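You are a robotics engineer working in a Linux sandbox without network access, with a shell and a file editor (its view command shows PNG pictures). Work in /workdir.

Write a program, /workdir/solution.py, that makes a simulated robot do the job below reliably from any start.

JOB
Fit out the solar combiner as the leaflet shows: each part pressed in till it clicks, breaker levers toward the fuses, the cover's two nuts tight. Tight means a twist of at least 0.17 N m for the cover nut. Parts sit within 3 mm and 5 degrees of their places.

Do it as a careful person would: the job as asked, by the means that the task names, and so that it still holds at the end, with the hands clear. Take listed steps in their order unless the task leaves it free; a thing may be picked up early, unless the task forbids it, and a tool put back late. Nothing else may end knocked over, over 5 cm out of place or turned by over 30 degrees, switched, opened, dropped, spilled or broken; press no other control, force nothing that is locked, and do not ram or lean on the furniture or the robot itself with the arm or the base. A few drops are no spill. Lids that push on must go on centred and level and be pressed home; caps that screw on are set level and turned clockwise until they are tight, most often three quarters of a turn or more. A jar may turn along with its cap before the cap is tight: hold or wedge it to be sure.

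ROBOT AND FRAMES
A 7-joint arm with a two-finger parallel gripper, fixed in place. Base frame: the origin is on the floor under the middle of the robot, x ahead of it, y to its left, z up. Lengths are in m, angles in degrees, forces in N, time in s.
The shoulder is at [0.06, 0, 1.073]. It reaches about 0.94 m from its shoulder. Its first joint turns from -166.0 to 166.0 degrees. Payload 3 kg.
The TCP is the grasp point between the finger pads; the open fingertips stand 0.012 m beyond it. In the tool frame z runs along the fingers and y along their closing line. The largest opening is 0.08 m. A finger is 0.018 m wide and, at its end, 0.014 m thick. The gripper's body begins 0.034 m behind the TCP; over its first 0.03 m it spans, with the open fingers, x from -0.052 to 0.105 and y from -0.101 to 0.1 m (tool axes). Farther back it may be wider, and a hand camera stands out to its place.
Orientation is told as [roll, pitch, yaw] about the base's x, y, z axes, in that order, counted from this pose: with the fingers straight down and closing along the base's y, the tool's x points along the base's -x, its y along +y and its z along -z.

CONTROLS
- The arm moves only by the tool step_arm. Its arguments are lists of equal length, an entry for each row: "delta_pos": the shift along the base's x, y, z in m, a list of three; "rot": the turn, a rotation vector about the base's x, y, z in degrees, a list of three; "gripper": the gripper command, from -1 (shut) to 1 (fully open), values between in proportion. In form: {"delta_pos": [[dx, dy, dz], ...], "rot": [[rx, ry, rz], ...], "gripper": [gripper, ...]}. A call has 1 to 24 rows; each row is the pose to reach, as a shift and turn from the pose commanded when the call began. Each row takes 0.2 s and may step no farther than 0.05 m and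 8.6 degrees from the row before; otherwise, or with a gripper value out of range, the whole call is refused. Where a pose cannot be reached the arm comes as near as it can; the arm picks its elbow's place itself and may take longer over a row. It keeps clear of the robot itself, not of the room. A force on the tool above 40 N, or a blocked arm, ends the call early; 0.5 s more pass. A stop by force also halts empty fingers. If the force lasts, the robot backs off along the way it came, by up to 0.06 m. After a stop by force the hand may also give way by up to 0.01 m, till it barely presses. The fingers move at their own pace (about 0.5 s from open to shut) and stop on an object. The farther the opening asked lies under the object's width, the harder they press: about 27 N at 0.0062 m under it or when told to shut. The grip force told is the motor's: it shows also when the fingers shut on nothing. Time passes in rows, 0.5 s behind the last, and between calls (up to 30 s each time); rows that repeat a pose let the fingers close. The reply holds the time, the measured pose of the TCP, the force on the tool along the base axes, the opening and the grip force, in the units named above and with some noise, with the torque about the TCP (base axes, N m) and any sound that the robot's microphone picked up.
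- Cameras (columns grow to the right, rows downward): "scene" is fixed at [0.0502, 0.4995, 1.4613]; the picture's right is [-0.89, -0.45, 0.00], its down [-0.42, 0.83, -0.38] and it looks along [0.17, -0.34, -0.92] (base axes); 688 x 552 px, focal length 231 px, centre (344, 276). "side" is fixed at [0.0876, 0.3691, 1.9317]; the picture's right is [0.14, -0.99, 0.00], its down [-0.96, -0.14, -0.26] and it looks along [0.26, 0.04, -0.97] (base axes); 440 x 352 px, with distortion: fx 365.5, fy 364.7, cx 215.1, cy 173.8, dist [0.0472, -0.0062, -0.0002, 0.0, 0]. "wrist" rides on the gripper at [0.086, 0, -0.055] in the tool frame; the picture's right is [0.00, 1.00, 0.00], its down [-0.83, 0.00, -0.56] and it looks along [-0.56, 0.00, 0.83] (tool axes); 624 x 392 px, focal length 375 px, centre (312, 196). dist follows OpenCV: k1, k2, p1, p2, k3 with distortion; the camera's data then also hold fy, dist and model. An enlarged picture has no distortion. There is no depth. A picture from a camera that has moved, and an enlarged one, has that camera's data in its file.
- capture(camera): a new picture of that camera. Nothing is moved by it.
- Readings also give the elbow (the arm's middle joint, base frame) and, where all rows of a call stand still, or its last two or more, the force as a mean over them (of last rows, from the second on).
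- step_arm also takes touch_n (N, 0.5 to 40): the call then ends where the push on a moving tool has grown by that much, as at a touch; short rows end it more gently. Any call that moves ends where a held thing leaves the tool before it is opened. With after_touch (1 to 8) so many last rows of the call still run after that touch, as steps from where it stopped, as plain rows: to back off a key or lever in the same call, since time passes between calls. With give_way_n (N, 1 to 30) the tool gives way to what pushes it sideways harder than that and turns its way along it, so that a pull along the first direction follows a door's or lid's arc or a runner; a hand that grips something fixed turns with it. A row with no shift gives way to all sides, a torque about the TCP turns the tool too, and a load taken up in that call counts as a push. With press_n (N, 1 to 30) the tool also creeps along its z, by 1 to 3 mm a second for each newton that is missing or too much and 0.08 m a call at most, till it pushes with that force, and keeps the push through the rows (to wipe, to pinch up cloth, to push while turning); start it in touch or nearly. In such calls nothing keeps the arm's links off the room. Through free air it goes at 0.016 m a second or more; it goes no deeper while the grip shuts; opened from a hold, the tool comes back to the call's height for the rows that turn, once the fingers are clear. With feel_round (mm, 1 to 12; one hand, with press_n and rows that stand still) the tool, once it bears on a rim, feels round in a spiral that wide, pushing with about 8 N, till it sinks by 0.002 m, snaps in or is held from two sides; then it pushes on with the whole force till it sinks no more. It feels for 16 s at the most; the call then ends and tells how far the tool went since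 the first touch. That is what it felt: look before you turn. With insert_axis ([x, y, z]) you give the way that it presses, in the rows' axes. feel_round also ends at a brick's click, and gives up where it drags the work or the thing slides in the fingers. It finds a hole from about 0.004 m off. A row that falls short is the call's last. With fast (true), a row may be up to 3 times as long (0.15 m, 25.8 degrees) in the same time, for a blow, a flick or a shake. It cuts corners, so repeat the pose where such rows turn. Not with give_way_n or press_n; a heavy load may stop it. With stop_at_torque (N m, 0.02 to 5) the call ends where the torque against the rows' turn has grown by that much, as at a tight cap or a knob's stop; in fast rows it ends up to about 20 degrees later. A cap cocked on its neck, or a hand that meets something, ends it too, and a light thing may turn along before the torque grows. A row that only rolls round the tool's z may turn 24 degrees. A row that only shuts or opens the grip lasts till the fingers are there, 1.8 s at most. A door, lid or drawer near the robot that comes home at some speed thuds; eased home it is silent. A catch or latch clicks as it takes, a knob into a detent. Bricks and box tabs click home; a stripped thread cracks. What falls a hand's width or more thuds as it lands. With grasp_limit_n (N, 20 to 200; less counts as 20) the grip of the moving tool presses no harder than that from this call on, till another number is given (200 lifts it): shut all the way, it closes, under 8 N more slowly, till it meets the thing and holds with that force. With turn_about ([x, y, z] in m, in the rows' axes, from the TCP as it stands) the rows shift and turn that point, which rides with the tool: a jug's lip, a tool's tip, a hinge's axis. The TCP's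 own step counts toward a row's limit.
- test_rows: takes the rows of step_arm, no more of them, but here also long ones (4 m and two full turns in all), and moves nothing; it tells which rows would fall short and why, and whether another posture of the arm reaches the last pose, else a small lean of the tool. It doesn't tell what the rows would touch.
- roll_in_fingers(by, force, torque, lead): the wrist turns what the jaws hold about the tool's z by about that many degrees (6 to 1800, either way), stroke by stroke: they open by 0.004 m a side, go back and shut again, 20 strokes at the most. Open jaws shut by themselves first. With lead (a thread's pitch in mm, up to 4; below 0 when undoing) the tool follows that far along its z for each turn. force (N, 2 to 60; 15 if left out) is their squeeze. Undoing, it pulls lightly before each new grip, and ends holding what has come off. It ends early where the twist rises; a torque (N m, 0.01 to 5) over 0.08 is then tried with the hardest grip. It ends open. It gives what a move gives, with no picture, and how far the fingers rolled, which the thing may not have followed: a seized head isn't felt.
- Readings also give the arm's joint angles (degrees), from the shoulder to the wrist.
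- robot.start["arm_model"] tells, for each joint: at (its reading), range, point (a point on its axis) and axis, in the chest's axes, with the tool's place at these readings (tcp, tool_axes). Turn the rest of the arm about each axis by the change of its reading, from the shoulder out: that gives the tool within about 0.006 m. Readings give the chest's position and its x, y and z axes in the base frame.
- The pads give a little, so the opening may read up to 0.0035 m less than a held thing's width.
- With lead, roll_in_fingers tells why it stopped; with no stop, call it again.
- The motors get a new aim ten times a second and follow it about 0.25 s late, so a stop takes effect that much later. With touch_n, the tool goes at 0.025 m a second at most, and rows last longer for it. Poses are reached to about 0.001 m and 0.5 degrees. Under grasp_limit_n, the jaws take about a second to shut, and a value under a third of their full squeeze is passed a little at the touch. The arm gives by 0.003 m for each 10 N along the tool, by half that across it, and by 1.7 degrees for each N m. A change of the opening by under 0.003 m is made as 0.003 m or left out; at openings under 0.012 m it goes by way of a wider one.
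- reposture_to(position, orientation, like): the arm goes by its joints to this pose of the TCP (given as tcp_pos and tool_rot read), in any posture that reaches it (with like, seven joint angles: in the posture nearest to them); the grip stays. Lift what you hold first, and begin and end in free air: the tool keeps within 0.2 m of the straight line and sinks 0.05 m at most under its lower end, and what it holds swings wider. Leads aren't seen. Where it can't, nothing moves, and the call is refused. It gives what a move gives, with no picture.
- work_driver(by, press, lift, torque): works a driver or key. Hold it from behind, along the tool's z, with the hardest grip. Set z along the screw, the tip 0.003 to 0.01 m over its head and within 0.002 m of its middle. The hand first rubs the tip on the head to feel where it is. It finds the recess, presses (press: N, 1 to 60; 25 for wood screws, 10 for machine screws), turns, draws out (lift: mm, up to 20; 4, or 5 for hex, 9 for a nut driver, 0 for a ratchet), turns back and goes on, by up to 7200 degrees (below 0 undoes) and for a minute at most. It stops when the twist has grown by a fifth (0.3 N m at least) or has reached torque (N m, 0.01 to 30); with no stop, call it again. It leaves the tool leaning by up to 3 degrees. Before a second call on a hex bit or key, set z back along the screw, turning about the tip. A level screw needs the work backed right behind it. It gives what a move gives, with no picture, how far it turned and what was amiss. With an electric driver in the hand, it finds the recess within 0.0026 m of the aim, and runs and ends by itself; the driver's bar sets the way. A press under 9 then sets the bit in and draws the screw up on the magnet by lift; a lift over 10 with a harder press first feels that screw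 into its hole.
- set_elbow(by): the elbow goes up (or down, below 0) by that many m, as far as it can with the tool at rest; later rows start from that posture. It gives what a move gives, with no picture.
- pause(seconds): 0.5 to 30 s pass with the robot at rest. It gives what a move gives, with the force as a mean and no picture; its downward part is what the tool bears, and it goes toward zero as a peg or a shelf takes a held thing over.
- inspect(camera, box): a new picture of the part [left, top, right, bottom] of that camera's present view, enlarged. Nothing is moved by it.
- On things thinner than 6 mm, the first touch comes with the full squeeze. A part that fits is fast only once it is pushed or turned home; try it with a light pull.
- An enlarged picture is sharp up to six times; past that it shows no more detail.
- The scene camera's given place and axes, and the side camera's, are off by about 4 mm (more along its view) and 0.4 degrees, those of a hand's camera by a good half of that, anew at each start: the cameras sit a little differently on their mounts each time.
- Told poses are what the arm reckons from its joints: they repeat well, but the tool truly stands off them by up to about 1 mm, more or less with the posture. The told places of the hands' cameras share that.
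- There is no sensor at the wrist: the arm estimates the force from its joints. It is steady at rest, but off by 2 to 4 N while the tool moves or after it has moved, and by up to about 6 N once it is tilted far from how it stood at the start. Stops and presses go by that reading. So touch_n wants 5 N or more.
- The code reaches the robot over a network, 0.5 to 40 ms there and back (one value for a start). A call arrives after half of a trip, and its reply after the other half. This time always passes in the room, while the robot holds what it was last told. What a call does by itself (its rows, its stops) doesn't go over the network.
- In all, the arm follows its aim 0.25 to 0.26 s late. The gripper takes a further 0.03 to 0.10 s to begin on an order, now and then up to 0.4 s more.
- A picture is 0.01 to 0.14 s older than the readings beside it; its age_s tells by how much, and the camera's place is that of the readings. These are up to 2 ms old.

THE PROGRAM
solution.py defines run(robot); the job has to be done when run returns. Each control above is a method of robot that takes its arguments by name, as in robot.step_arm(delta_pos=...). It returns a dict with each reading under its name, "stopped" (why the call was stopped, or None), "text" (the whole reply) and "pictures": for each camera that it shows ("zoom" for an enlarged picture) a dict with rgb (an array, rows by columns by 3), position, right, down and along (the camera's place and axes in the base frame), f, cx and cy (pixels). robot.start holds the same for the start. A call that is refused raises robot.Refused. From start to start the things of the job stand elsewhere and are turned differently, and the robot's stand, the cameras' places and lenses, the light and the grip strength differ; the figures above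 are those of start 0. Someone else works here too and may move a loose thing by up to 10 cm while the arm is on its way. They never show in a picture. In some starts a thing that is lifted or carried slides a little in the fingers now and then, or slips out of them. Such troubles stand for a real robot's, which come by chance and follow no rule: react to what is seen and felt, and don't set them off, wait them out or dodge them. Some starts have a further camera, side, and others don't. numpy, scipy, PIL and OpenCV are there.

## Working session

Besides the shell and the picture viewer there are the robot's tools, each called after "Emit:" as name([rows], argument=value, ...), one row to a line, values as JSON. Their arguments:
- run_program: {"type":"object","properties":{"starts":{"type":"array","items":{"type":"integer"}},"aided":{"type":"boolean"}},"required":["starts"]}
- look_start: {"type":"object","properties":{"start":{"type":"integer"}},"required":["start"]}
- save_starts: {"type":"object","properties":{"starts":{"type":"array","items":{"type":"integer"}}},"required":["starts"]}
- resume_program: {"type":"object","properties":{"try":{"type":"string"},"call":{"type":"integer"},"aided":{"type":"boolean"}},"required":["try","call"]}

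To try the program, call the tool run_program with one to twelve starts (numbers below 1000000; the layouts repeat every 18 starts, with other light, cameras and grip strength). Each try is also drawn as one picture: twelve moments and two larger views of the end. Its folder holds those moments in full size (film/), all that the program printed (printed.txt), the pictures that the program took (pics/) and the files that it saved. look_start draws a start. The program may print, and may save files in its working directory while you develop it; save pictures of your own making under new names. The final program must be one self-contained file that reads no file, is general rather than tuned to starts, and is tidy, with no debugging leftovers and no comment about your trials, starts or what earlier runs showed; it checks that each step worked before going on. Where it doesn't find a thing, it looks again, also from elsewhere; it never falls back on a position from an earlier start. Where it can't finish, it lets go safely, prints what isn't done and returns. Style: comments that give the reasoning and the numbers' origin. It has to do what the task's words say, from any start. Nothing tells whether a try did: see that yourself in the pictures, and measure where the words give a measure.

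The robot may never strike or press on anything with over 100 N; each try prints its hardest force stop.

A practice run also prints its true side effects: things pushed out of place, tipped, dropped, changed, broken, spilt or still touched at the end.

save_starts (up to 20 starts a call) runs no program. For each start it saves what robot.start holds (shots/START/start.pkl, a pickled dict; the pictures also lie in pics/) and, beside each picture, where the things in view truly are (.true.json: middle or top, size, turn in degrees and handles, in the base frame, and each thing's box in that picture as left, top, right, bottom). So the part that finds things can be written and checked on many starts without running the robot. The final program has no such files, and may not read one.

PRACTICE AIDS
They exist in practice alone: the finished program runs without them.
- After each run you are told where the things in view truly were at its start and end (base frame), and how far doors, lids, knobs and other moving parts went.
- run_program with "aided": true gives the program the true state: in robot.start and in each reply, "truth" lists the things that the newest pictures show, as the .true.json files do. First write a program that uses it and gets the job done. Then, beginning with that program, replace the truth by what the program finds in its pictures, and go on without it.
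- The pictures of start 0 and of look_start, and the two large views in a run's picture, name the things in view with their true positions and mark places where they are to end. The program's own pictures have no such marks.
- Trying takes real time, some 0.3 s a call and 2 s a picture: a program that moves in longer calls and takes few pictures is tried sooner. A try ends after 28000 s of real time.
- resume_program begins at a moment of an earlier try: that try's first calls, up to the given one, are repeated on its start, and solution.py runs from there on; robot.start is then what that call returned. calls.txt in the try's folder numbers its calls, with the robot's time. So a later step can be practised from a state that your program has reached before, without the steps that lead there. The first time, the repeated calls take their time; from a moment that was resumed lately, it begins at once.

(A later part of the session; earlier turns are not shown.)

Emit:
run_program(starts=[2000,2001,2002,2003,2004,2005,2006,2007,2008,2009,2010,2011], aided=false)

```text
start 2000: the program ran to its end; ended at 1142 s after 523 calls; force stops 0; side effects: none; picture: runs/049_start2000/film.png
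truly, at the start (base frame, m): clear cover middle [0.776, 0.247, 0.787], turned 54.0 degrees; blue string fuse middle [0.067, 0.618, 0.755], turned -43.0 degrees; yellow string fuse middle [0.097, 0.591, 0.755], turned -43.0 degrees; yellow string fuse middle [0.155, 0.536, 0.755], turned -43.0 degrees; blue string fuse middle [0.126, 0.564, 0.755], turned -43.0 degrees; fuse guard middle [0.223, 0.688, 0.766], turned 9.0 degrees; red surge plug middle [0.332, 0.605, 0.749], turned -54.0 degrees; circuit breaker middle [0.497, 0.25, 0.777], turned -77.0 degrees; green surge plug middle [0.417, 0.661, 0.749], turned -25.0 degrees; circuit breaker middle [0.509, 0.172, 0.777], turned -42.0 degrees; red surge plug middle [0.549, 0.521, 0.749], turned -168.0 degrees; circuit breaker middle [0.576, 0.1, 0.777], turned -57.0 degrees; comb bar middle [0.206, 0.415, 0.746], turned -147.0 degrees; cover nut middle [0.334, 0.27, 0.752], turned -36.0 degrees; cover nut middle [0.137, 0.453, 0.752], turned -150.0 degrees
truly, at the end (base frame, m): clear cover middle [0.428, 0.435, 0.814], turned 135.0 degrees; blue string fuse middle [0.358, 0.433, 0.767], turned -45.0 degrees; yellow string fuse middle [0.403, 0.387, 0.767], turned -45.0 degrees; yellow string fuse middle [0.38, 0.41, 0.767], turned -45.0 degrees; blue string fuse middle [0.425, 0.365, 0.767], turned -45.0 degrees; fuse guard middle [0.391, 0.398, 0.772], turned -45.0 degrees; red surge plug middle [0.409, 0.51, 0.783], turned 135.0 degrees; circuit breaker middle [0.473, 0.446, 0.793], turned -45.0 degrees; green surge plug middle [0.424, 0.495, 0.783], turned -45.0 degrees; circuit breaker middle [0.488, 0.431, 0.793], turned -45.0 degrees; red surge plug middle [0.439, 0.48, 0.783], turned 135.0 degrees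; circuit breaker middle [0.503, 0.416, 0.793], turned -45.0 degrees; comb bar middle [0.51, 0.453, 0.813], turned 135.0 degrees; cover nut middle [0.501, 0.362, 0.852], turned 39.0 degrees; cover nut middle [0.355, 0.508, 0.852], turned 134.0 degrees; leaflet middle [0.659, 0.64, 0.873], turned -42.0 degrees
Part 1 (red plug): the fingers met something on the way to the red plug.
Part 1 (red plug): the part slipped out of the fingers.
Part 4 (breaker): the part slipped out of the fingers.
The combiner is fitted out.

start 2001: the program ran to its end; ended at 1200 s after 550 calls; force stops 0; side effects: none; picture: runs/049_start2001/film.png
truly, at the start (base frame, m): clear cover middle [0.763, 0.25, 0.787], turned -33.0 degrees; blue string fuse middle [0.051, 0.639, 0.755], turned -32.0 degrees; yellow string fuse middle [0.085, 0.618, 0.755], turned -32.0 degrees; yellow string fuse middle [0.152, 0.575, 0.755], turned -32.0 degrees; blue string fuse middle [0.119, 0.597, 0.755], turned -32.0 degrees; fuse guard middle [0.256, 0.633, 0.766], turned 126.0 degrees; red surge plug middle [0.197, 0.431, 0.749], turned -110.0 degrees; circuit breaker middle [0.45, 0.204, 0.777], turned -52.0 degrees; green surge plug middle [0.487, 0.629, 0.749], turned 1.0 degrees; circuit breaker middle [0.489, 0.183, 0.777], turned -46.0 degrees; red surge plug middle [0.381, 0.615, 0.749], turned 114.0 degrees; circuit breaker middle [0.573, 0.077, 0.777], turned -38.0 degrees; comb bar middle [0.333, 0.328, 0.746], turned 4.0 degrees; cover nut middle [0.108, 0.477, 0.752], turned -88.0 degrees; cover nut middle [0.498, 0.53, 0.752], turned 17.0 degrees
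truly, at the end (base frame, m): clear cover middle [0.428, 0.435, 0.814], turned -45.0 degrees; blue string fuse middle [0.425, 0.364, 0.767], turned -45.0 degrees; yellow string fuse middle [0.38, 0.41, 0.767], turned -45.0 degrees; yellow string fuse middle [0.403, 0.387, 0.767], turned -45.0 degrees; blue string fuse middle [0.358, 0.433, 0.767], turned -45.0 degrees; fuse guard middle [0.391, 0.398, 0.772], turned 135.0 degrees; red surge plug middle [0.439, 0.48, 0.783], turned 135.0 degrees; circuit breaker middle [0.473, 0.446, 0.793], turned -45.0 degrees; green surge plug middle [0.424, 0.495, 0.783], turned 134.0 degrees; circuit breaker middle [0.488, 0.431, 0.793], turned -45.0 degrees; red surge plug middle [0.409, 0.511, 0.783], turned -45.0 degrees; circuit breaker middle [0.503, 0.416, 0.793], turned -45.0 degrees; comb bar middle [0.51, 0.453, 0.813], turned 135.0 degrees; cover nut middle [0.355, 0.508, 0.852], turned 166.0 degrees; cover nut middle [0.501, 0.362, 0.852], turned -12.0 degrees; leaflet middle [0.657, 0.675, 0.873], turned -45.0 degrees
The combiner is fitted out.

start 2002: the program ran to its end; ended at 1140 s after 531 calls; force stops 0; side effects: none; picture: runs/049_start2002/film.png
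truly, at the start (base frame, m): clear cover middle [0.84, -0.273, 0.787], turned 179.0 degrees; blue string fuse middle [0.59, 0.458, 0.755], turned -91.0 degrees; yellow string fuse middle [0.589, 0.418, 0.755], turned -91.0 degrees; yellow string fuse middle [0.589, 0.338, 0.755], turned -91.0 degrees; blue string fuse middle [0.589, 0.378, 0.755], turned -91.0 degrees; fuse guard middle [0.852, 0.408, 0.766], turned -170.0 degrees; red surge plug middle [0.883, 0.266, 0.749], turned -140.0 degrees; circuit breaker middle [0.603, -0.109, 0.777], turned -74.0 degrees; green surge plug middle [0.62, 0.537, 0.749], turned -173.0 degrees; circuit breaker middle [0.594, -0.185, 0.777], turned -92.0 degrees; red surge plug middle [0.545, 0.058, 0.749], turned -140.0 degrees; circuit breaker middle [0.583, -0.294, 0.777], turned -118.0 degrees; comb bar middle [0.512, 0.22, 0.746], turned 95.0 degrees; cover nut middle [0.525, 0.341, 0.752], turned -7.0 degrees; cover nut middle [0.662, 0.43, 0.752], turned 24.0 degrees
truly, at the end (base frame, m): clear cover middle [0.71, 0.106, 0.814], turned -90.0 degrees; blue string fuse middle [0.658, 0.057, 0.767], turned -90.0 degrees; yellow string fuse middle [0.659, 0.089, 0.767], turned -90.0 degrees; yellow string fuse middle [0.659, 0.121, 0.767], turned -90.0 degrees; blue string fuse middle [0.659, 0.153, 0.767], turned -90.0 degrees; fuse guard middle [0.658, 0.105, 0.772], turned -90.0 degrees; red surge plug middle [0.75, 0.172, 0.783], turned 90.0 degrees; circuit breaker middle [0.75, 0.081, 0.793], turned -90.0 degrees; green surge plug middle [0.75, 0.15, 0.783], turned 90.0 degrees; circuit breaker middle [0.75, 0.06, 0.793], turned -90.0 degrees; red surge plug middle [0.75, 0.129, 0.783], turned -90.0 degrees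; circuit breaker middle [0.75, 0.038, 0.793], turned -90.0 degrees; comb bar middle [0.781, 0.06, 0.813], turned 90.0 degrees; cover nut middle [0.71, 0.208, 0.852], turned -68.0 degrees; cover nut middle [0.71, 0.002, 0.852], turned 144.0 degrees; leaflet middle [1.047, 0.088, 0.873], turned -88.0 degrees
The combiner is fitted out.

start 2003: the program ran to its end; ended at 1067 s after 492 calls; force stops 0; side effects: none; picture: runs/049_start2003/film.png
truly, at the start (base frame, m): clear cover middle [0.701, -0.367, 0.787], turned 85.0 degrees; blue string fuse middle [0.504, 0.379, 0.755], turned -99.0 degrees; yellow string fuse middle [0.498, 0.339, 0.755], turned -99.0 degrees; yellow string fuse middle [0.486, 0.26, 0.755], turned -99.0 degrees; blue string fuse middle [0.492, 0.3, 0.755], turned -99.0 degrees; fuse guard middle [0.742, 0.366, 0.766], turned 20.0 degrees; red surge plug middle [0.659, 0.17, 0.749], turned -80.0 degrees; circuit breaker middle [0.455, -0.201, 0.777], turned -62.0 degrees; green surge plug middle [0.711, 0.258, 0.749], turned -37.0 degrees; circuit breaker middle [0.51, -0.28, 0.777], turned -73.0 degrees; red surge plug middle [0.726, 0.059, 0.749], turned 60.0 degrees; circuit breaker middle [0.412, -0.341, 0.777], turned -85.0 degrees; comb bar middle [0.386, 0.202, 0.746], turned -66.0 degrees; cover nut middle [0.619, 0.234, 0.752], turned 28.0 degrees; cover nut middle [0.601, 0.436, 0.752], turned -123.0 degrees; fuse board middle [0.491, 0.294, 0.749], turned -99.0 degrees
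truly, at the end (base frame, m): clear cover middle [0.56, 0.005, 0.814], turned 90.0 degrees; blue string fuse middle [0.509, -0.043, 0.767], turned -90.0 degrees; yellow string fuse middle [0.508, -0.011, 0.767], turned -90.0 degrees; yellow string fuse middle [0.509, 0.021, 0.767], turned -90.0 degrees; blue string fuse middle [0.509, 0.053, 0.767], turned -90.0 degrees; fuse guard middle [0.508, 0.005, 0.772], turned 90.0 degrees; red surge plug middle [0.6, 0.072, 0.783], turned 90.0 degrees; circuit breaker middle [0.6, -0.019, 0.793], turned -90.0 degrees; green surge plug middle [0.6, 0.05, 0.783], turned 90.0 degrees; circuit breaker middle [0.6, -0.04, 0.793], turned -90.0 degrees; red surge plug middle [0.6, 0.029, 0.783], turned 90.0 degrees; circuit breaker middle [0.6, -0.062, 0.793], turned -90.0 degrees; comb bar middle [0.631, -0.04, 0.813], turned -90.0 degrees; cover nut middle [0.56, 0.108, 0.852], turned 171.0 degrees; cover nut middle [0.56, -0.098, 0.852], turned -152.0 degrees; leaflet middle [0.886, 0.071, 0.873], turned -90.0 degrees
The combiner is fitted out.

start 2004: the program ran to its end; ended at 1175 s after 538 calls; force stops 0; side effects: none; picture: runs/049_start2004/film.png
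truly, at the start (base frame, m): clear cover middle [0.626, -0.377, 0.787], turned -101.0 degrees; blue string fuse middle [0.447, 0.314, 0.755], turned -89.0 degrees; yellow string fuse middle [0.448, 0.274, 0.755], turned -89.0 degrees; yellow string fuse middle [0.45, 0.194, 0.755], turned -89.0 degrees; blue string fuse middle [0.449, 0.234, 0.755], turned -89.0 degrees; fuse guard middle [0.578, 0.235, 0.766], turned 161.0 degrees; red surge plug middle [0.609, 0.485, 0.749], turned -163.0 degrees; circuit breaker middle [0.432, -0.258, 0.777], turned -54.0 degrees; green surge plug middle [0.625, 0.395, 0.749], turned 97.0 degrees; circuit breaker middle [0.436, -0.32, 0.777], turned -101.0 degrees; red surge plug middle [0.718, 0.043, 0.749], turned 168.0 degrees; circuit breaker middle [0.421, -0.406, 0.777], turned -67.0 degrees; comb bar middle [0.526, 0.119, 0.748], turned -56.0 degrees; cover nut middle [0.391, -0.008, 0.752], turned -142.0 degrees; cover nut middle [0.474, 0.389, 0.752], turned -19.0 degrees; fuse board middle [0.449, 0.228, 0.749], turned -89.0 degrees
truly, at the end (base frame, m): clear cover middle [0.56, -0.044, 0.814], turned -90.0 degrees; blue string fuse middle [0.508, -0.093, 0.767], turned -90.0 degrees; yellow string fuse middle [0.509, -0.061, 0.767], turned -90.0 degrees; yellow string fuse middle [0.507, -0.029, 0.767], turned -90.0 degrees; blue string fuse middle [0.507, 0.003, 0.767], turned -90.0 degrees; fuse guard middle [0.508, -0.045, 0.772], turned 90.0 degrees; red surge plug middle [0.6, -0.021, 0.783], turned 90.0 degrees; circuit breaker middle [0.6, -0.09, 0.793], turned -90.0 degrees; green surge plug middle [0.6, 0.0, 0.783], turned 90.0 degrees; circuit breaker middle [0.6, -0.069, 0.793], turned -90.0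 degrees; red surge plug middle [0.6, 0.021, 0.783], turned -90.0 degrees; circuit breaker middle [0.6, -0.112, 0.793], turned -90.0 degrees; comb bar middle [0.631, -0.091, 0.813], turned -90.0 degrees; cover nut middle [0.56, 0.058, 0.852], turned -171.0 degrees; cover nut middle [0.56, -0.148, 0.852], turned -77.0 degrees; leaflet middle [0.907, -0.072, 0.873], turned -94.0 degrees
Part 2 (green plug): the part slipped out of the fingers.
The combiner is fitted out.

start 2005: the program ran to its end; ended at 1018 s after 472 calls; force stops 0; side effects: none; picture: runs/049_start2005/film.png
truly, at the start (base frame, m): clear cover middle [0.63, 0.235, 0.787], turned -39.0 degrees; blue string fuse middle [0.015, 0.556, 0.755], turned -35.0 degrees; yellow string fuse middle [0.048, 0.533, 0.755], turned -35.0 degrees; yellow string fuse middle [0.114, 0.488, 0.755], turned -35.0 degrees; blue string fuse middle [0.081, 0.51, 0.755], turned -35.0 degrees; fuse guard middle [0.244, 0.718, 0.766], turned -45.0 degrees; red surge plug middle [0.399, 0.775, 0.749], turned 11.0 degrees; circuit breaker middle [0.401, 0.221, 0.777], turned -69.0 degrees; green surge plug middle [0.038, 0.702, 0.749], turned -102.0 degrees; circuit breaker middle [0.483, 0.117, 0.777], turned -44.0 degrees; red surge plug middle [0.436, 0.592, 0.749], turned 72.0 degrees; circuit breaker middle [0.515, 0.061, 0.777], turned -22.0 degrees; comb bar middle [0.138, 0.597, 0.746], turned -148.0 degrees; cover nut middle [0.252, 0.315, 0.752], turned -30.0 degrees; cover nut middle [0.079, 0.638, 0.752], turned -176.0 degrees
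truly, at the end (base frame, m): clear cover middle [0.357, 0.435, 0.814], turned -45.0 degrees; blue string fuse middle [0.355, 0.365, 0.767], turned -45.0 degrees; yellow string fuse middle [0.309, 0.41, 0.767], turned -45.0 degrees; yellow string fuse middle [0.332, 0.387, 0.767], turned -45.0 degrees; blue string fuse middle [0.287, 0.433, 0.767], turned -45.0 degrees; fuse guard middle [0.32, 0.398, 0.772], turned -45.0 degrees; red surge plug middle [0.369, 0.479, 0.783], turned -45.0 degrees; circuit breaker middle [0.402, 0.446, 0.793], turned -45.0 degrees; green surge plug middle [0.354, 0.495, 0.783], turned 135.0 degrees; circuit breaker middle [0.418, 0.431, 0.793], turned -45.0 degrees; red surge plug middle [0.339, 0.51, 0.783], turned 135.0 degrees; circuit breaker middle [0.433, 0.416, 0.793], turned -45.0 degrees; comb bar middle [0.439, 0.453, 0.813], turned -44.0 degrees; cover nut middle [0.284, 0.508, 0.852], turned 44.0 degrees; cover nut middle [0.43, 0.362, 0.852], turned 140.0 degrees; leaflet middle [0.676, 0.592, 0.873], turned -47.0 degrees
The combiner is fitted out.

start 2006: the program ran to its end; ended at 1100 s after 509 calls; force stops 0; side effects: none; picture: runs/049_start2006/film.png
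truly, at the start (base frame, m): clear cover middle [0.644, 0.236, 0.787], turned -31.0 degrees; blue string fuse middle [0.008, 0.592, 0.755], turned -44.0 degrees; yellow string fuse middle [0.037, 0.564, 0.755], turned -44.0 degrees; yellow string fuse middle [0.094, 0.508, 0.755], turned -44.0 degrees; blue string fuse middle [0.065, 0.536, 0.755], turned -44.0 degrees; fuse guard middle [0.092, 0.821, 0.766], turned 111.0 degrees; red surge plug middle [0.245, 0.759, 0.749], turned 71.0 degrees; circuit breaker middle [0.402, 0.173, 0.777], turned -57.0 degrees; green surge plug middle [-0.069, 0.709, 0.749], turned -5.0 degrees; circuit breaker middle [0.485, 0.122, 0.777], turned -41.0 degrees; red surge plug middle [0.406, 0.595, 0.749], turned -64.0 degrees; circuit breaker middle [0.524, 0.059, 0.777], turned -49.0 degrees; comb bar middle [0.192, 0.665, 0.746], turned -106.0 degrees; cover nut middle [0.285, 0.639, 0.752], turned -5.0 degrees; cover nut middle [0.076, 0.707, 0.752], turned -36.0 degrees
truly, at the end (base frame, m): clear cover middle [0.357, 0.436, 0.814], turned -45.0 degrees; blue string fuse middle [0.355, 0.364, 0.767], turned -45.0 degrees; yellow string fuse middle [0.332, 0.387, 0.767], turned -45.0 degrees; yellow string fuse middle [0.309, 0.41, 0.767], turned -45.0 degrees; blue string fuse middle [0.287, 0.432, 0.767], turned -45.0 degrees; fuse guard middle [0.32, 0.398, 0.772], turned 135.0 degrees; red surge plug middle [0.369, 0.48, 0.783], turned 135.0 degrees; circuit breaker middle [0.402, 0.446, 0.793], turned -45.0 degrees; green surge plug middle [0.354, 0.495, 0.783], turned -45.0 degrees; circuit breaker middle [0.418, 0.431, 0.793], turned -45.0 degrees; red surge plug middle [0.338, 0.511, 0.783], turned 135.0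 degrees; circuit breaker middle [0.433, 0.416, 0.793], turned -45.0 degrees; comb bar middle [0.439, 0.453, 0.813], turned -44.0 degrees; cover nut middle [0.284, 0.508, 0.852], turned -171.0 degrees; cover nut middle [0.43, 0.362, 0.852], turned -64.0 degrees; leaflet middle [0.528, 0.686, 0.873], turned -46.0 degrees
Part 2 (green plug): the part slipped out of the fingers.
The combiner is fitted out.

start 2007: the program ran to its end; ended at 1105 s after 502 calls; force stops 0; side effects: none; picture: runs/049_start2007/film.png
truly, at the start (base frame, m): clear cover middle [0.672, -0.192, 0.787], turned -96.0 degrees; blue string fuse middle [0.532, 0.51, 0.755], turned -93.0 degrees; yellow string fuse middle [0.53, 0.47, 0.755], turned -93.0 degrees; yellow string fuse middle [0.526, 0.39, 0.755], turned -93.0 degrees; blue string fuse middle [0.528, 0.43, 0.755], turned -93.0 degrees; fuse guard middle [0.767, 0.315, 0.766], turned 93.0 degrees; red surge plug middle [0.44, 0.515, 0.749], turned 177.0 degrees; circuit breaker middle [0.454, -0.054, 0.777], turned -121.0 degrees; green surge plug middle [0.62, 0.485, 0.749], turned -108.0 degrees; circuit breaker middle [0.458, -0.119, 0.777], turned -98.0 degrees; red surge plug middle [0.618, 0.298, 0.749], turned -8.0 degrees; circuit breaker middle [0.479, -0.166, 0.777], turned -83.0 degrees; comb bar middle [0.468, 0.104, 0.746], turned 60.0 degrees; cover nut middle [0.449, 0.205, 0.752], turned 40.0 degrees; cover nut middle [0.754, 0.46, 0.752], turned 137.0 degrees; fuse board middle [0.528, 0.424, 0.749], turned -93.0 degrees
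truly, at the end (base frame, m): clear cover middle [0.61, 0.105, 0.814], turned -90.0 degrees; blue string fuse middle [0.559, 0.057, 0.767], turned -90.0 degrees; yellow string fuse middle [0.559, 0.089, 0.767], turned -90.0 degrees; yellow string fuse middle [0.559, 0.121, 0.767], turned -90.0 degrees; blue string fuse middle [0.558, 0.153, 0.767], turned -90.0 degrees; fuse guard middle [0.558, 0.105, 0.772], turned 90.0 degrees; red surge plug middle [0.65, 0.129, 0.783], turned 90.0 degrees; circuit breaker middle [0.65, 0.06, 0.793], turned -90.0 degrees; green surge plug middle [0.65, 0.15, 0.783], turned -90.0 degrees; circuit breaker middle [0.65, 0.038, 0.793], turned -90.0 degrees; red surge plug middle [0.65, 0.172, 0.783], turned 90.0 degrees; circuit breaker middle [0.65, 0.081, 0.793], turned -90.0 degrees; comb bar middle [0.681, 0.06, 0.813], turned -91.0 degrees; cover nut middle [0.61, 0.208, 0.852], turned 163.0 degrees; cover nut middle [0.61, 0.002, 0.852], turned 105.0 degrees; leaflet middle [0.932, 0.05, 0.873], turned -91.0 degrees
The combiner is fitted out.

start 2008: the program ran to its end; ended at 1050 s after 475 calls; force stops 0; side effects: none; picture: runs/049_start2008/film.png
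truly, at the start (base frame, m): clear cover middle [0.799, 0.334, 0.787], turned 46.0 degrees; blue string fuse middle [0.157, 0.66, 0.755], turned -58.0 degrees; yellow string fuse middle [0.178, 0.626, 0.755], turned -58.0 degrees; yellow string fuse middle [0.22, 0.558, 0.755], turned -58.0 degrees; blue string fuse middle [0.199, 0.592, 0.755], turned -58.0 degrees; fuse guard middle [0.361, 0.764, 0.766], turned 148.0 degrees; red surge plug middle [0.339, 0.645, 0.749], turned -91.0 degrees; circuit breaker middle [0.479, 0.243, 0.777], turned -83.0 degrees; green surge plug middle [0.023, 0.716, 0.749], turned -82.0 degrees; circuit breaker middle [0.561, 0.214, 0.777], turned -67.0 degrees; red surge plug middle [0.093, 0.831, 0.749], turned 110.0 degrees; circuit breaker middle [0.647, 0.169, 0.777], turned -57.0 degrees; comb bar middle [0.565, 0.571, 0.746], turned 128.0 degrees; cover nut middle [0.664, 0.496, 0.752], turned -105.0 degrees; cover nut middle [0.307, 0.389, 0.752], turned 119.0 degrees; fuse board middle [0.202, 0.587, 0.749], turned -58.0 degrees
truly, at the end (base frame, m): clear cover middle [0.463, 0.47, 0.814], turned 135.0 degrees; blue string fuse middle [0.393, 0.468, 0.767], turned -45.0 degrees; yellow string fuse middle [0.438, 0.423, 0.767], turned -45.0 degrees; yellow string fuse middle [0.416, 0.445, 0.767], turned -45.0 degrees; blue string fuse middle [0.461, 0.4, 0.767], turned -45.0 degrees; fuse guard middle [0.426, 0.433, 0.772], turned 135.0 degrees; red surge plug middle [0.444, 0.546, 0.783], turned 134.0 degrees; circuit breaker middle [0.524, 0.466, 0.793], turned -45.0 degrees; green surge plug middle [0.46, 0.53, 0.783], turned 135.0 degrees; circuit breaker middle [0.539, 0.451, 0.793], turned -45.0 degrees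; red surge plug middle [0.474, 0.515, 0.783], turned 135.0 degrees; circuit breaker middle [0.508, 0.482, 0.793], turned -45.0 degrees; comb bar middle [0.546, 0.488, 0.813], turned 135.0 degrees; cover nut middle [0.536, 0.397, 0.852], turned -152.0 degrees; cover nut middle [0.39, 0.543, 0.852], turned -113.0 degrees; leaflet middle [0.65, 0.746, 0.873], turned -45.0 degrees
Part 5 (breaker): the part slipped out of the fingers.
The combiner is fitted out.

start 2009: the program ran to its end; ended at 1055 s after 490 calls; force stops 0; side effects: none; picture: runs/049_start2009/film.png
truly, at the start (base frame, m): clear cover middle [0.676, -0.212, 0.787], turned 77.0 degrees; blue string fuse middle [0.549, 0.483, 0.755], turned -87.0 degrees; yellow string fuse middle [0.551, 0.443, 0.755], turned -87.0 degrees; yellow string fuse middle [0.556, 0.364, 0.755], turned -87.0 degrees; blue string fuse middle [0.553, 0.403, 0.755], turned -87.0 degrees; fuse guard middle [0.799, 0.414, 0.766], turned -133.0 degrees; red surge plug middle [0.458, 0.532, 0.749], turned 139.0 degrees; circuit breaker middle [0.452, -0.072, 0.777], turned -90.0 degrees; green surge plug middle [0.644, 0.584, 0.749], turned -102.0 degrees; circuit breaker middle [0.472, -0.189, 0.777], turned -89.0 degrees; red surge plug middle [0.665, 0.329, 0.749], turned -179.0 degrees; circuit breaker middle [0.479, -0.234, 0.777], turned -83.0 degrees; comb bar middle [0.749, 0.279, 0.746], turned 11.0 degrees; cover nut middle [0.451, 0.459, 0.752], turned 170.0 degrees; cover nut middle [0.481, 0.402, 0.752], turned -77.0 degrees; fuse board middle [0.554, 0.397, 0.749], turned -87.0 degrees
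truly, at the end (base frame, m): clear cover middle [0.61, 0.105, 0.814], turned 90.0 degrees; blue string fuse middle [0.558, 0.057, 0.767], turned -90.0 degrees; yellow string fuse middle [0.558, 0.089, 0.767], turned -90.0 degrees; yellow string fuse middle [0.559, 0.121, 0.767], turned -90.0 degrees; blue string fuse middle [0.559, 0.153, 0.767], turned -90.0 degrees; fuse guard middle [0.558, 0.105, 0.772], turned -90.0 degrees; red surge plug middle [0.65, 0.129, 0.783], turned 90.0 degrees; circuit breaker middle [0.65, 0.081, 0.793], turned -90.0 degrees; green surge plug middle [0.65, 0.15, 0.783], turned -90.0 degrees; circuit breaker middle [0.65, 0.06, 0.793], turned -90.0 degrees; red surge plug middle [0.65, 0.172, 0.783], turned 90.0 degrees; circuit breaker middle [0.65, 0.038, 0.793], turned -90.0 degrees; comb bar middle [0.681, 0.06, 0.813], turned -90.0 degrees; cover nut middle [0.61, 0.002, 0.852], turned 138.0 degrees; cover nut middle [0.61, 0.208, 0.852], turned -108.0 degrees; leaflet middle [0.919, 0.101, 0.873], turned -91.0 degrees
Part 12 (fuse guard): the fuse guard is not where it was.
The combiner is fitted out.

start 2010: the program ran to its end; ended at 1157 s after 533 calls; force stops 0; side effects: none; picture: runs/049_start2010/film.png
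truly, at the start (base frame, m): clear cover middle [0.593, 0.437, 0.787], turned 49.0 degrees; blue string fuse middle [0.02, 0.772, 0.755], turned -45.0 degrees; yellow string fuse middle [0.049, 0.743, 0.755], turned -45.0 degrees; yellow string fuse middle [0.105, 0.687, 0.755], turned -45.0 degrees; blue string fuse middle [0.077, 0.715, 0.755], turned -45.0 degrees; fuse guard middle [0.198, 0.852, 0.766], turned 141.0 degrees; red surge plug middle [0.259, 0.752, 0.749], turned -136.0 degrees; circuit breaker middle [0.355, 0.371, 0.777], turned -57.0 degrees; green surge plug middle [-0.007, 0.681, 0.749], turned -135.0 degrees; circuit breaker middle [0.398, 0.338, 0.777], turned -27.0 degrees; red surge plug middle [-0.081, 0.731, 0.749], turned -135.0 degrees; circuit breaker middle [0.519, 0.249, 0.777], turned -46.0 degrees; comb bar middle [0.193, 0.448, 0.746], turned -87.0 degrees; cover nut middle [0.098, 0.806, 0.752], turned 141.0 degrees; cover nut middle [0.405, 0.749, 0.752], turned 131.0 degrees
truly, at the end (base frame, m): clear cover middle [0.357, 0.577, 0.814], turned 135.0 degrees; blue string fuse middle [0.286, 0.574, 0.767], turned -45.0 degrees; yellow string fuse middle [0.332, 0.529, 0.767], turned -45.0 degrees; yellow string fuse middle [0.309, 0.551, 0.767], turned -45.0 degrees; blue string fuse middle [0.355, 0.506, 0.767], turned -45.0 degrees; fuse guard middle [0.32, 0.54, 0.772], turned 135.0 degrees; red surge plug middle [0.338, 0.652, 0.783], turned -45.0 degrees; circuit breaker middle [0.418, 0.572, 0.793], turned -45.0 degrees; green surge plug middle [0.354, 0.636, 0.783], turned 134.0 degrees; circuit breaker middle [0.402, 0.588, 0.793], turned -45.0 degrees; red surge plug middle [0.369, 0.622, 0.783], turned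 -45.0 degrees; circuit breaker middle [0.433, 0.557, 0.793], turned -45.0 degrees; comb bar middle [0.439, 0.594, 0.813], turned 135.0 degrees; cover nut middle [0.284, 0.649, 0.852], turned -150.0 degrees; cover nut middle [0.43, 0.503, 0.852], turned 113.0 degrees; leaflet middle [0.622, 0.8, 0.873], turned -45.0 degrees
Part 2 (green plug): the green plug is not where it was.
The combiner is fitted out.

start 2011: the program ran to its end; ended at 1143 s after 520 calls; force stops 0; side effects: none; picture: runs/049_start2011/film.png
truly, at the start (base frame, m): clear cover middle [0.739, 0.308, 0.787], turned -138.0 degrees; blue string fuse middle [0.141, 0.649, 0.755], turned -33.0 degrees; yellow string fuse middle [0.175, 0.627, 0.755], turned -33.0 degrees; yellow string fuse middle [0.242, 0.584, 0.755], turned -33.0 degrees; blue string fuse middle [0.208, 0.606, 0.755], turned -33.0 degrees; fuse guard middle [0.469, 0.674, 0.766], turned -136.0 degrees; red surge plug middle [0.374, 0.707, 0.749], turned 117.0 degrees; circuit breaker middle [0.526, 0.22, 0.777], turned -26.0 degrees; green surge plug middle [0.296, 0.664, 0.749], turned 131.0 degrees; circuit breaker middle [0.571, 0.193, 0.777], turned -41.0 degrees; red surge plug middle [0.293, 0.443, 0.749], turned 143.0 degrees; circuit breaker middle [0.759, 0.112, 0.777], turned -40.0 degrees; comb bar middle [0.216, 0.76, 0.746], turned 87.0 degrees; cover nut middle [0.582, 0.622, 0.752], turned -173.0 degrees; cover nut middle [0.432, 0.292, 0.752], turned 82.0 degrees
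truly, at the end (base frame, m): clear cover middle [0.499, 0.435, 0.814], turned -45.0 degrees; blue string fuse middle [0.496, 0.365, 0.767], turned -45.0 degrees; yellow string fuse middle [0.451, 0.41, 0.767], turned -45.0 degrees; yellow string fuse middle [0.473, 0.387, 0.767], turned -45.0 degrees; blue string fuse middle [0.428, 0.432, 0.767], turned -45.0 degrees; fuse guard middle [0.462, 0.398, 0.772], turned 135.0 degrees; red surge plug middle [0.51, 0.48, 0.783], turned 135.0 degrees; circuit breaker middle [0.544, 0.446, 0.793], turned -45.0 degrees; green surge plug middle [0.495, 0.495, 0.783], turned 135.0 degrees; circuit breaker middle [0.559, 0.431, 0.793], turned -45.0 degrees; red surge plug middle [0.479, 0.511, 0.783], turned 135.0 degrees; circuit breaker middle [0.574, 0.416, 0.793], turned -45.0 degrees; comb bar middle [0.581, 0.453, 0.813], turned 135.0 degrees; cover nut middle [0.571, 0.362, 0.852], turned -162.0 degrees; cover nut middle [0.426, 0.508, 0.852], turned 30.0 degrees; leaflet middle [0.819, 0.608, 0.873], turned -50.0 degrees
Part 4 (breaker): the part slipped out of the fingers.
Part 5 (breaker): the part slipped out of the fingers.
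The combiner is fitted out.
```

View /workdir/runs/049_start2011/film.png

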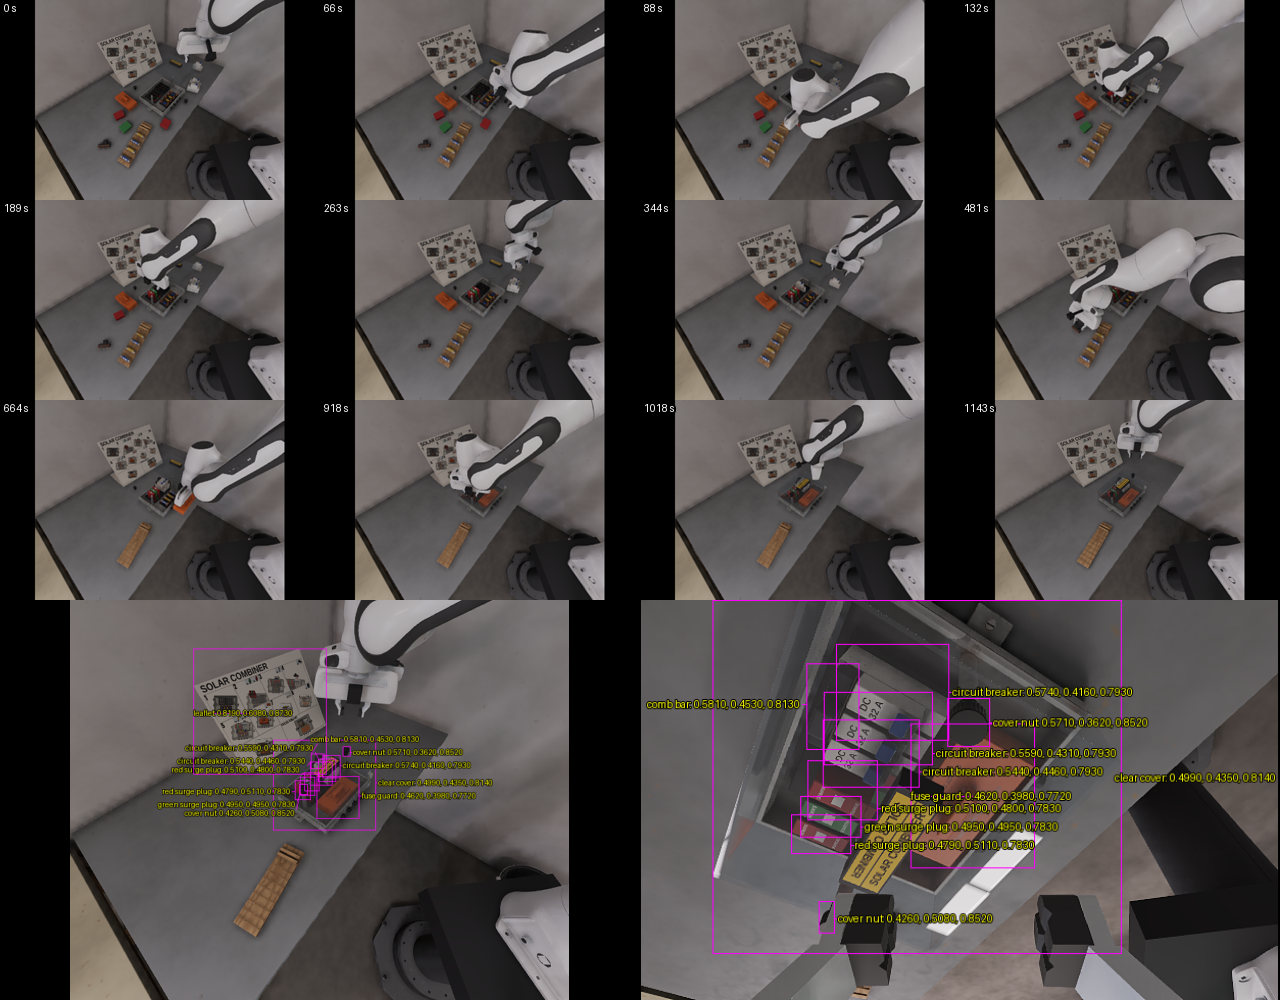

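```bash
cd /workdir && cp solution.py final_1700.py && ls runs/049_start2011 && grep -n roll_in runs/049_start2011/calls.txt | cut -c1-260 | tail -20; for s in 2000 2001 2002 2003 2004 2005 2006 2007 2008 2009 2010 2011; do echo $s $(grep -c roll_in runs/049_start$s/calls.txt); done
```

```text
calls.txt
film
film.png
pics
printed.txt
solution.py
458:458 808.7 s roll_in_fingers
461:461 861.7 s roll_in_fingers
464:464 901.7 s roll_in_fingers
467:467 918.2 s roll_in_fingers
503:503 1018.1 s roll_in_fingers
507:507 1074.9 s roll_in_fingers
510:510 1115.9 s roll_in_fingers
514:514 1135.8 s roll_in_fingers
2000 8
2001 8
2002 8
2003 8
2004 8
2005 8
2006 8
2007 8
2008 8
2009 8
2010 8
2011 8
```

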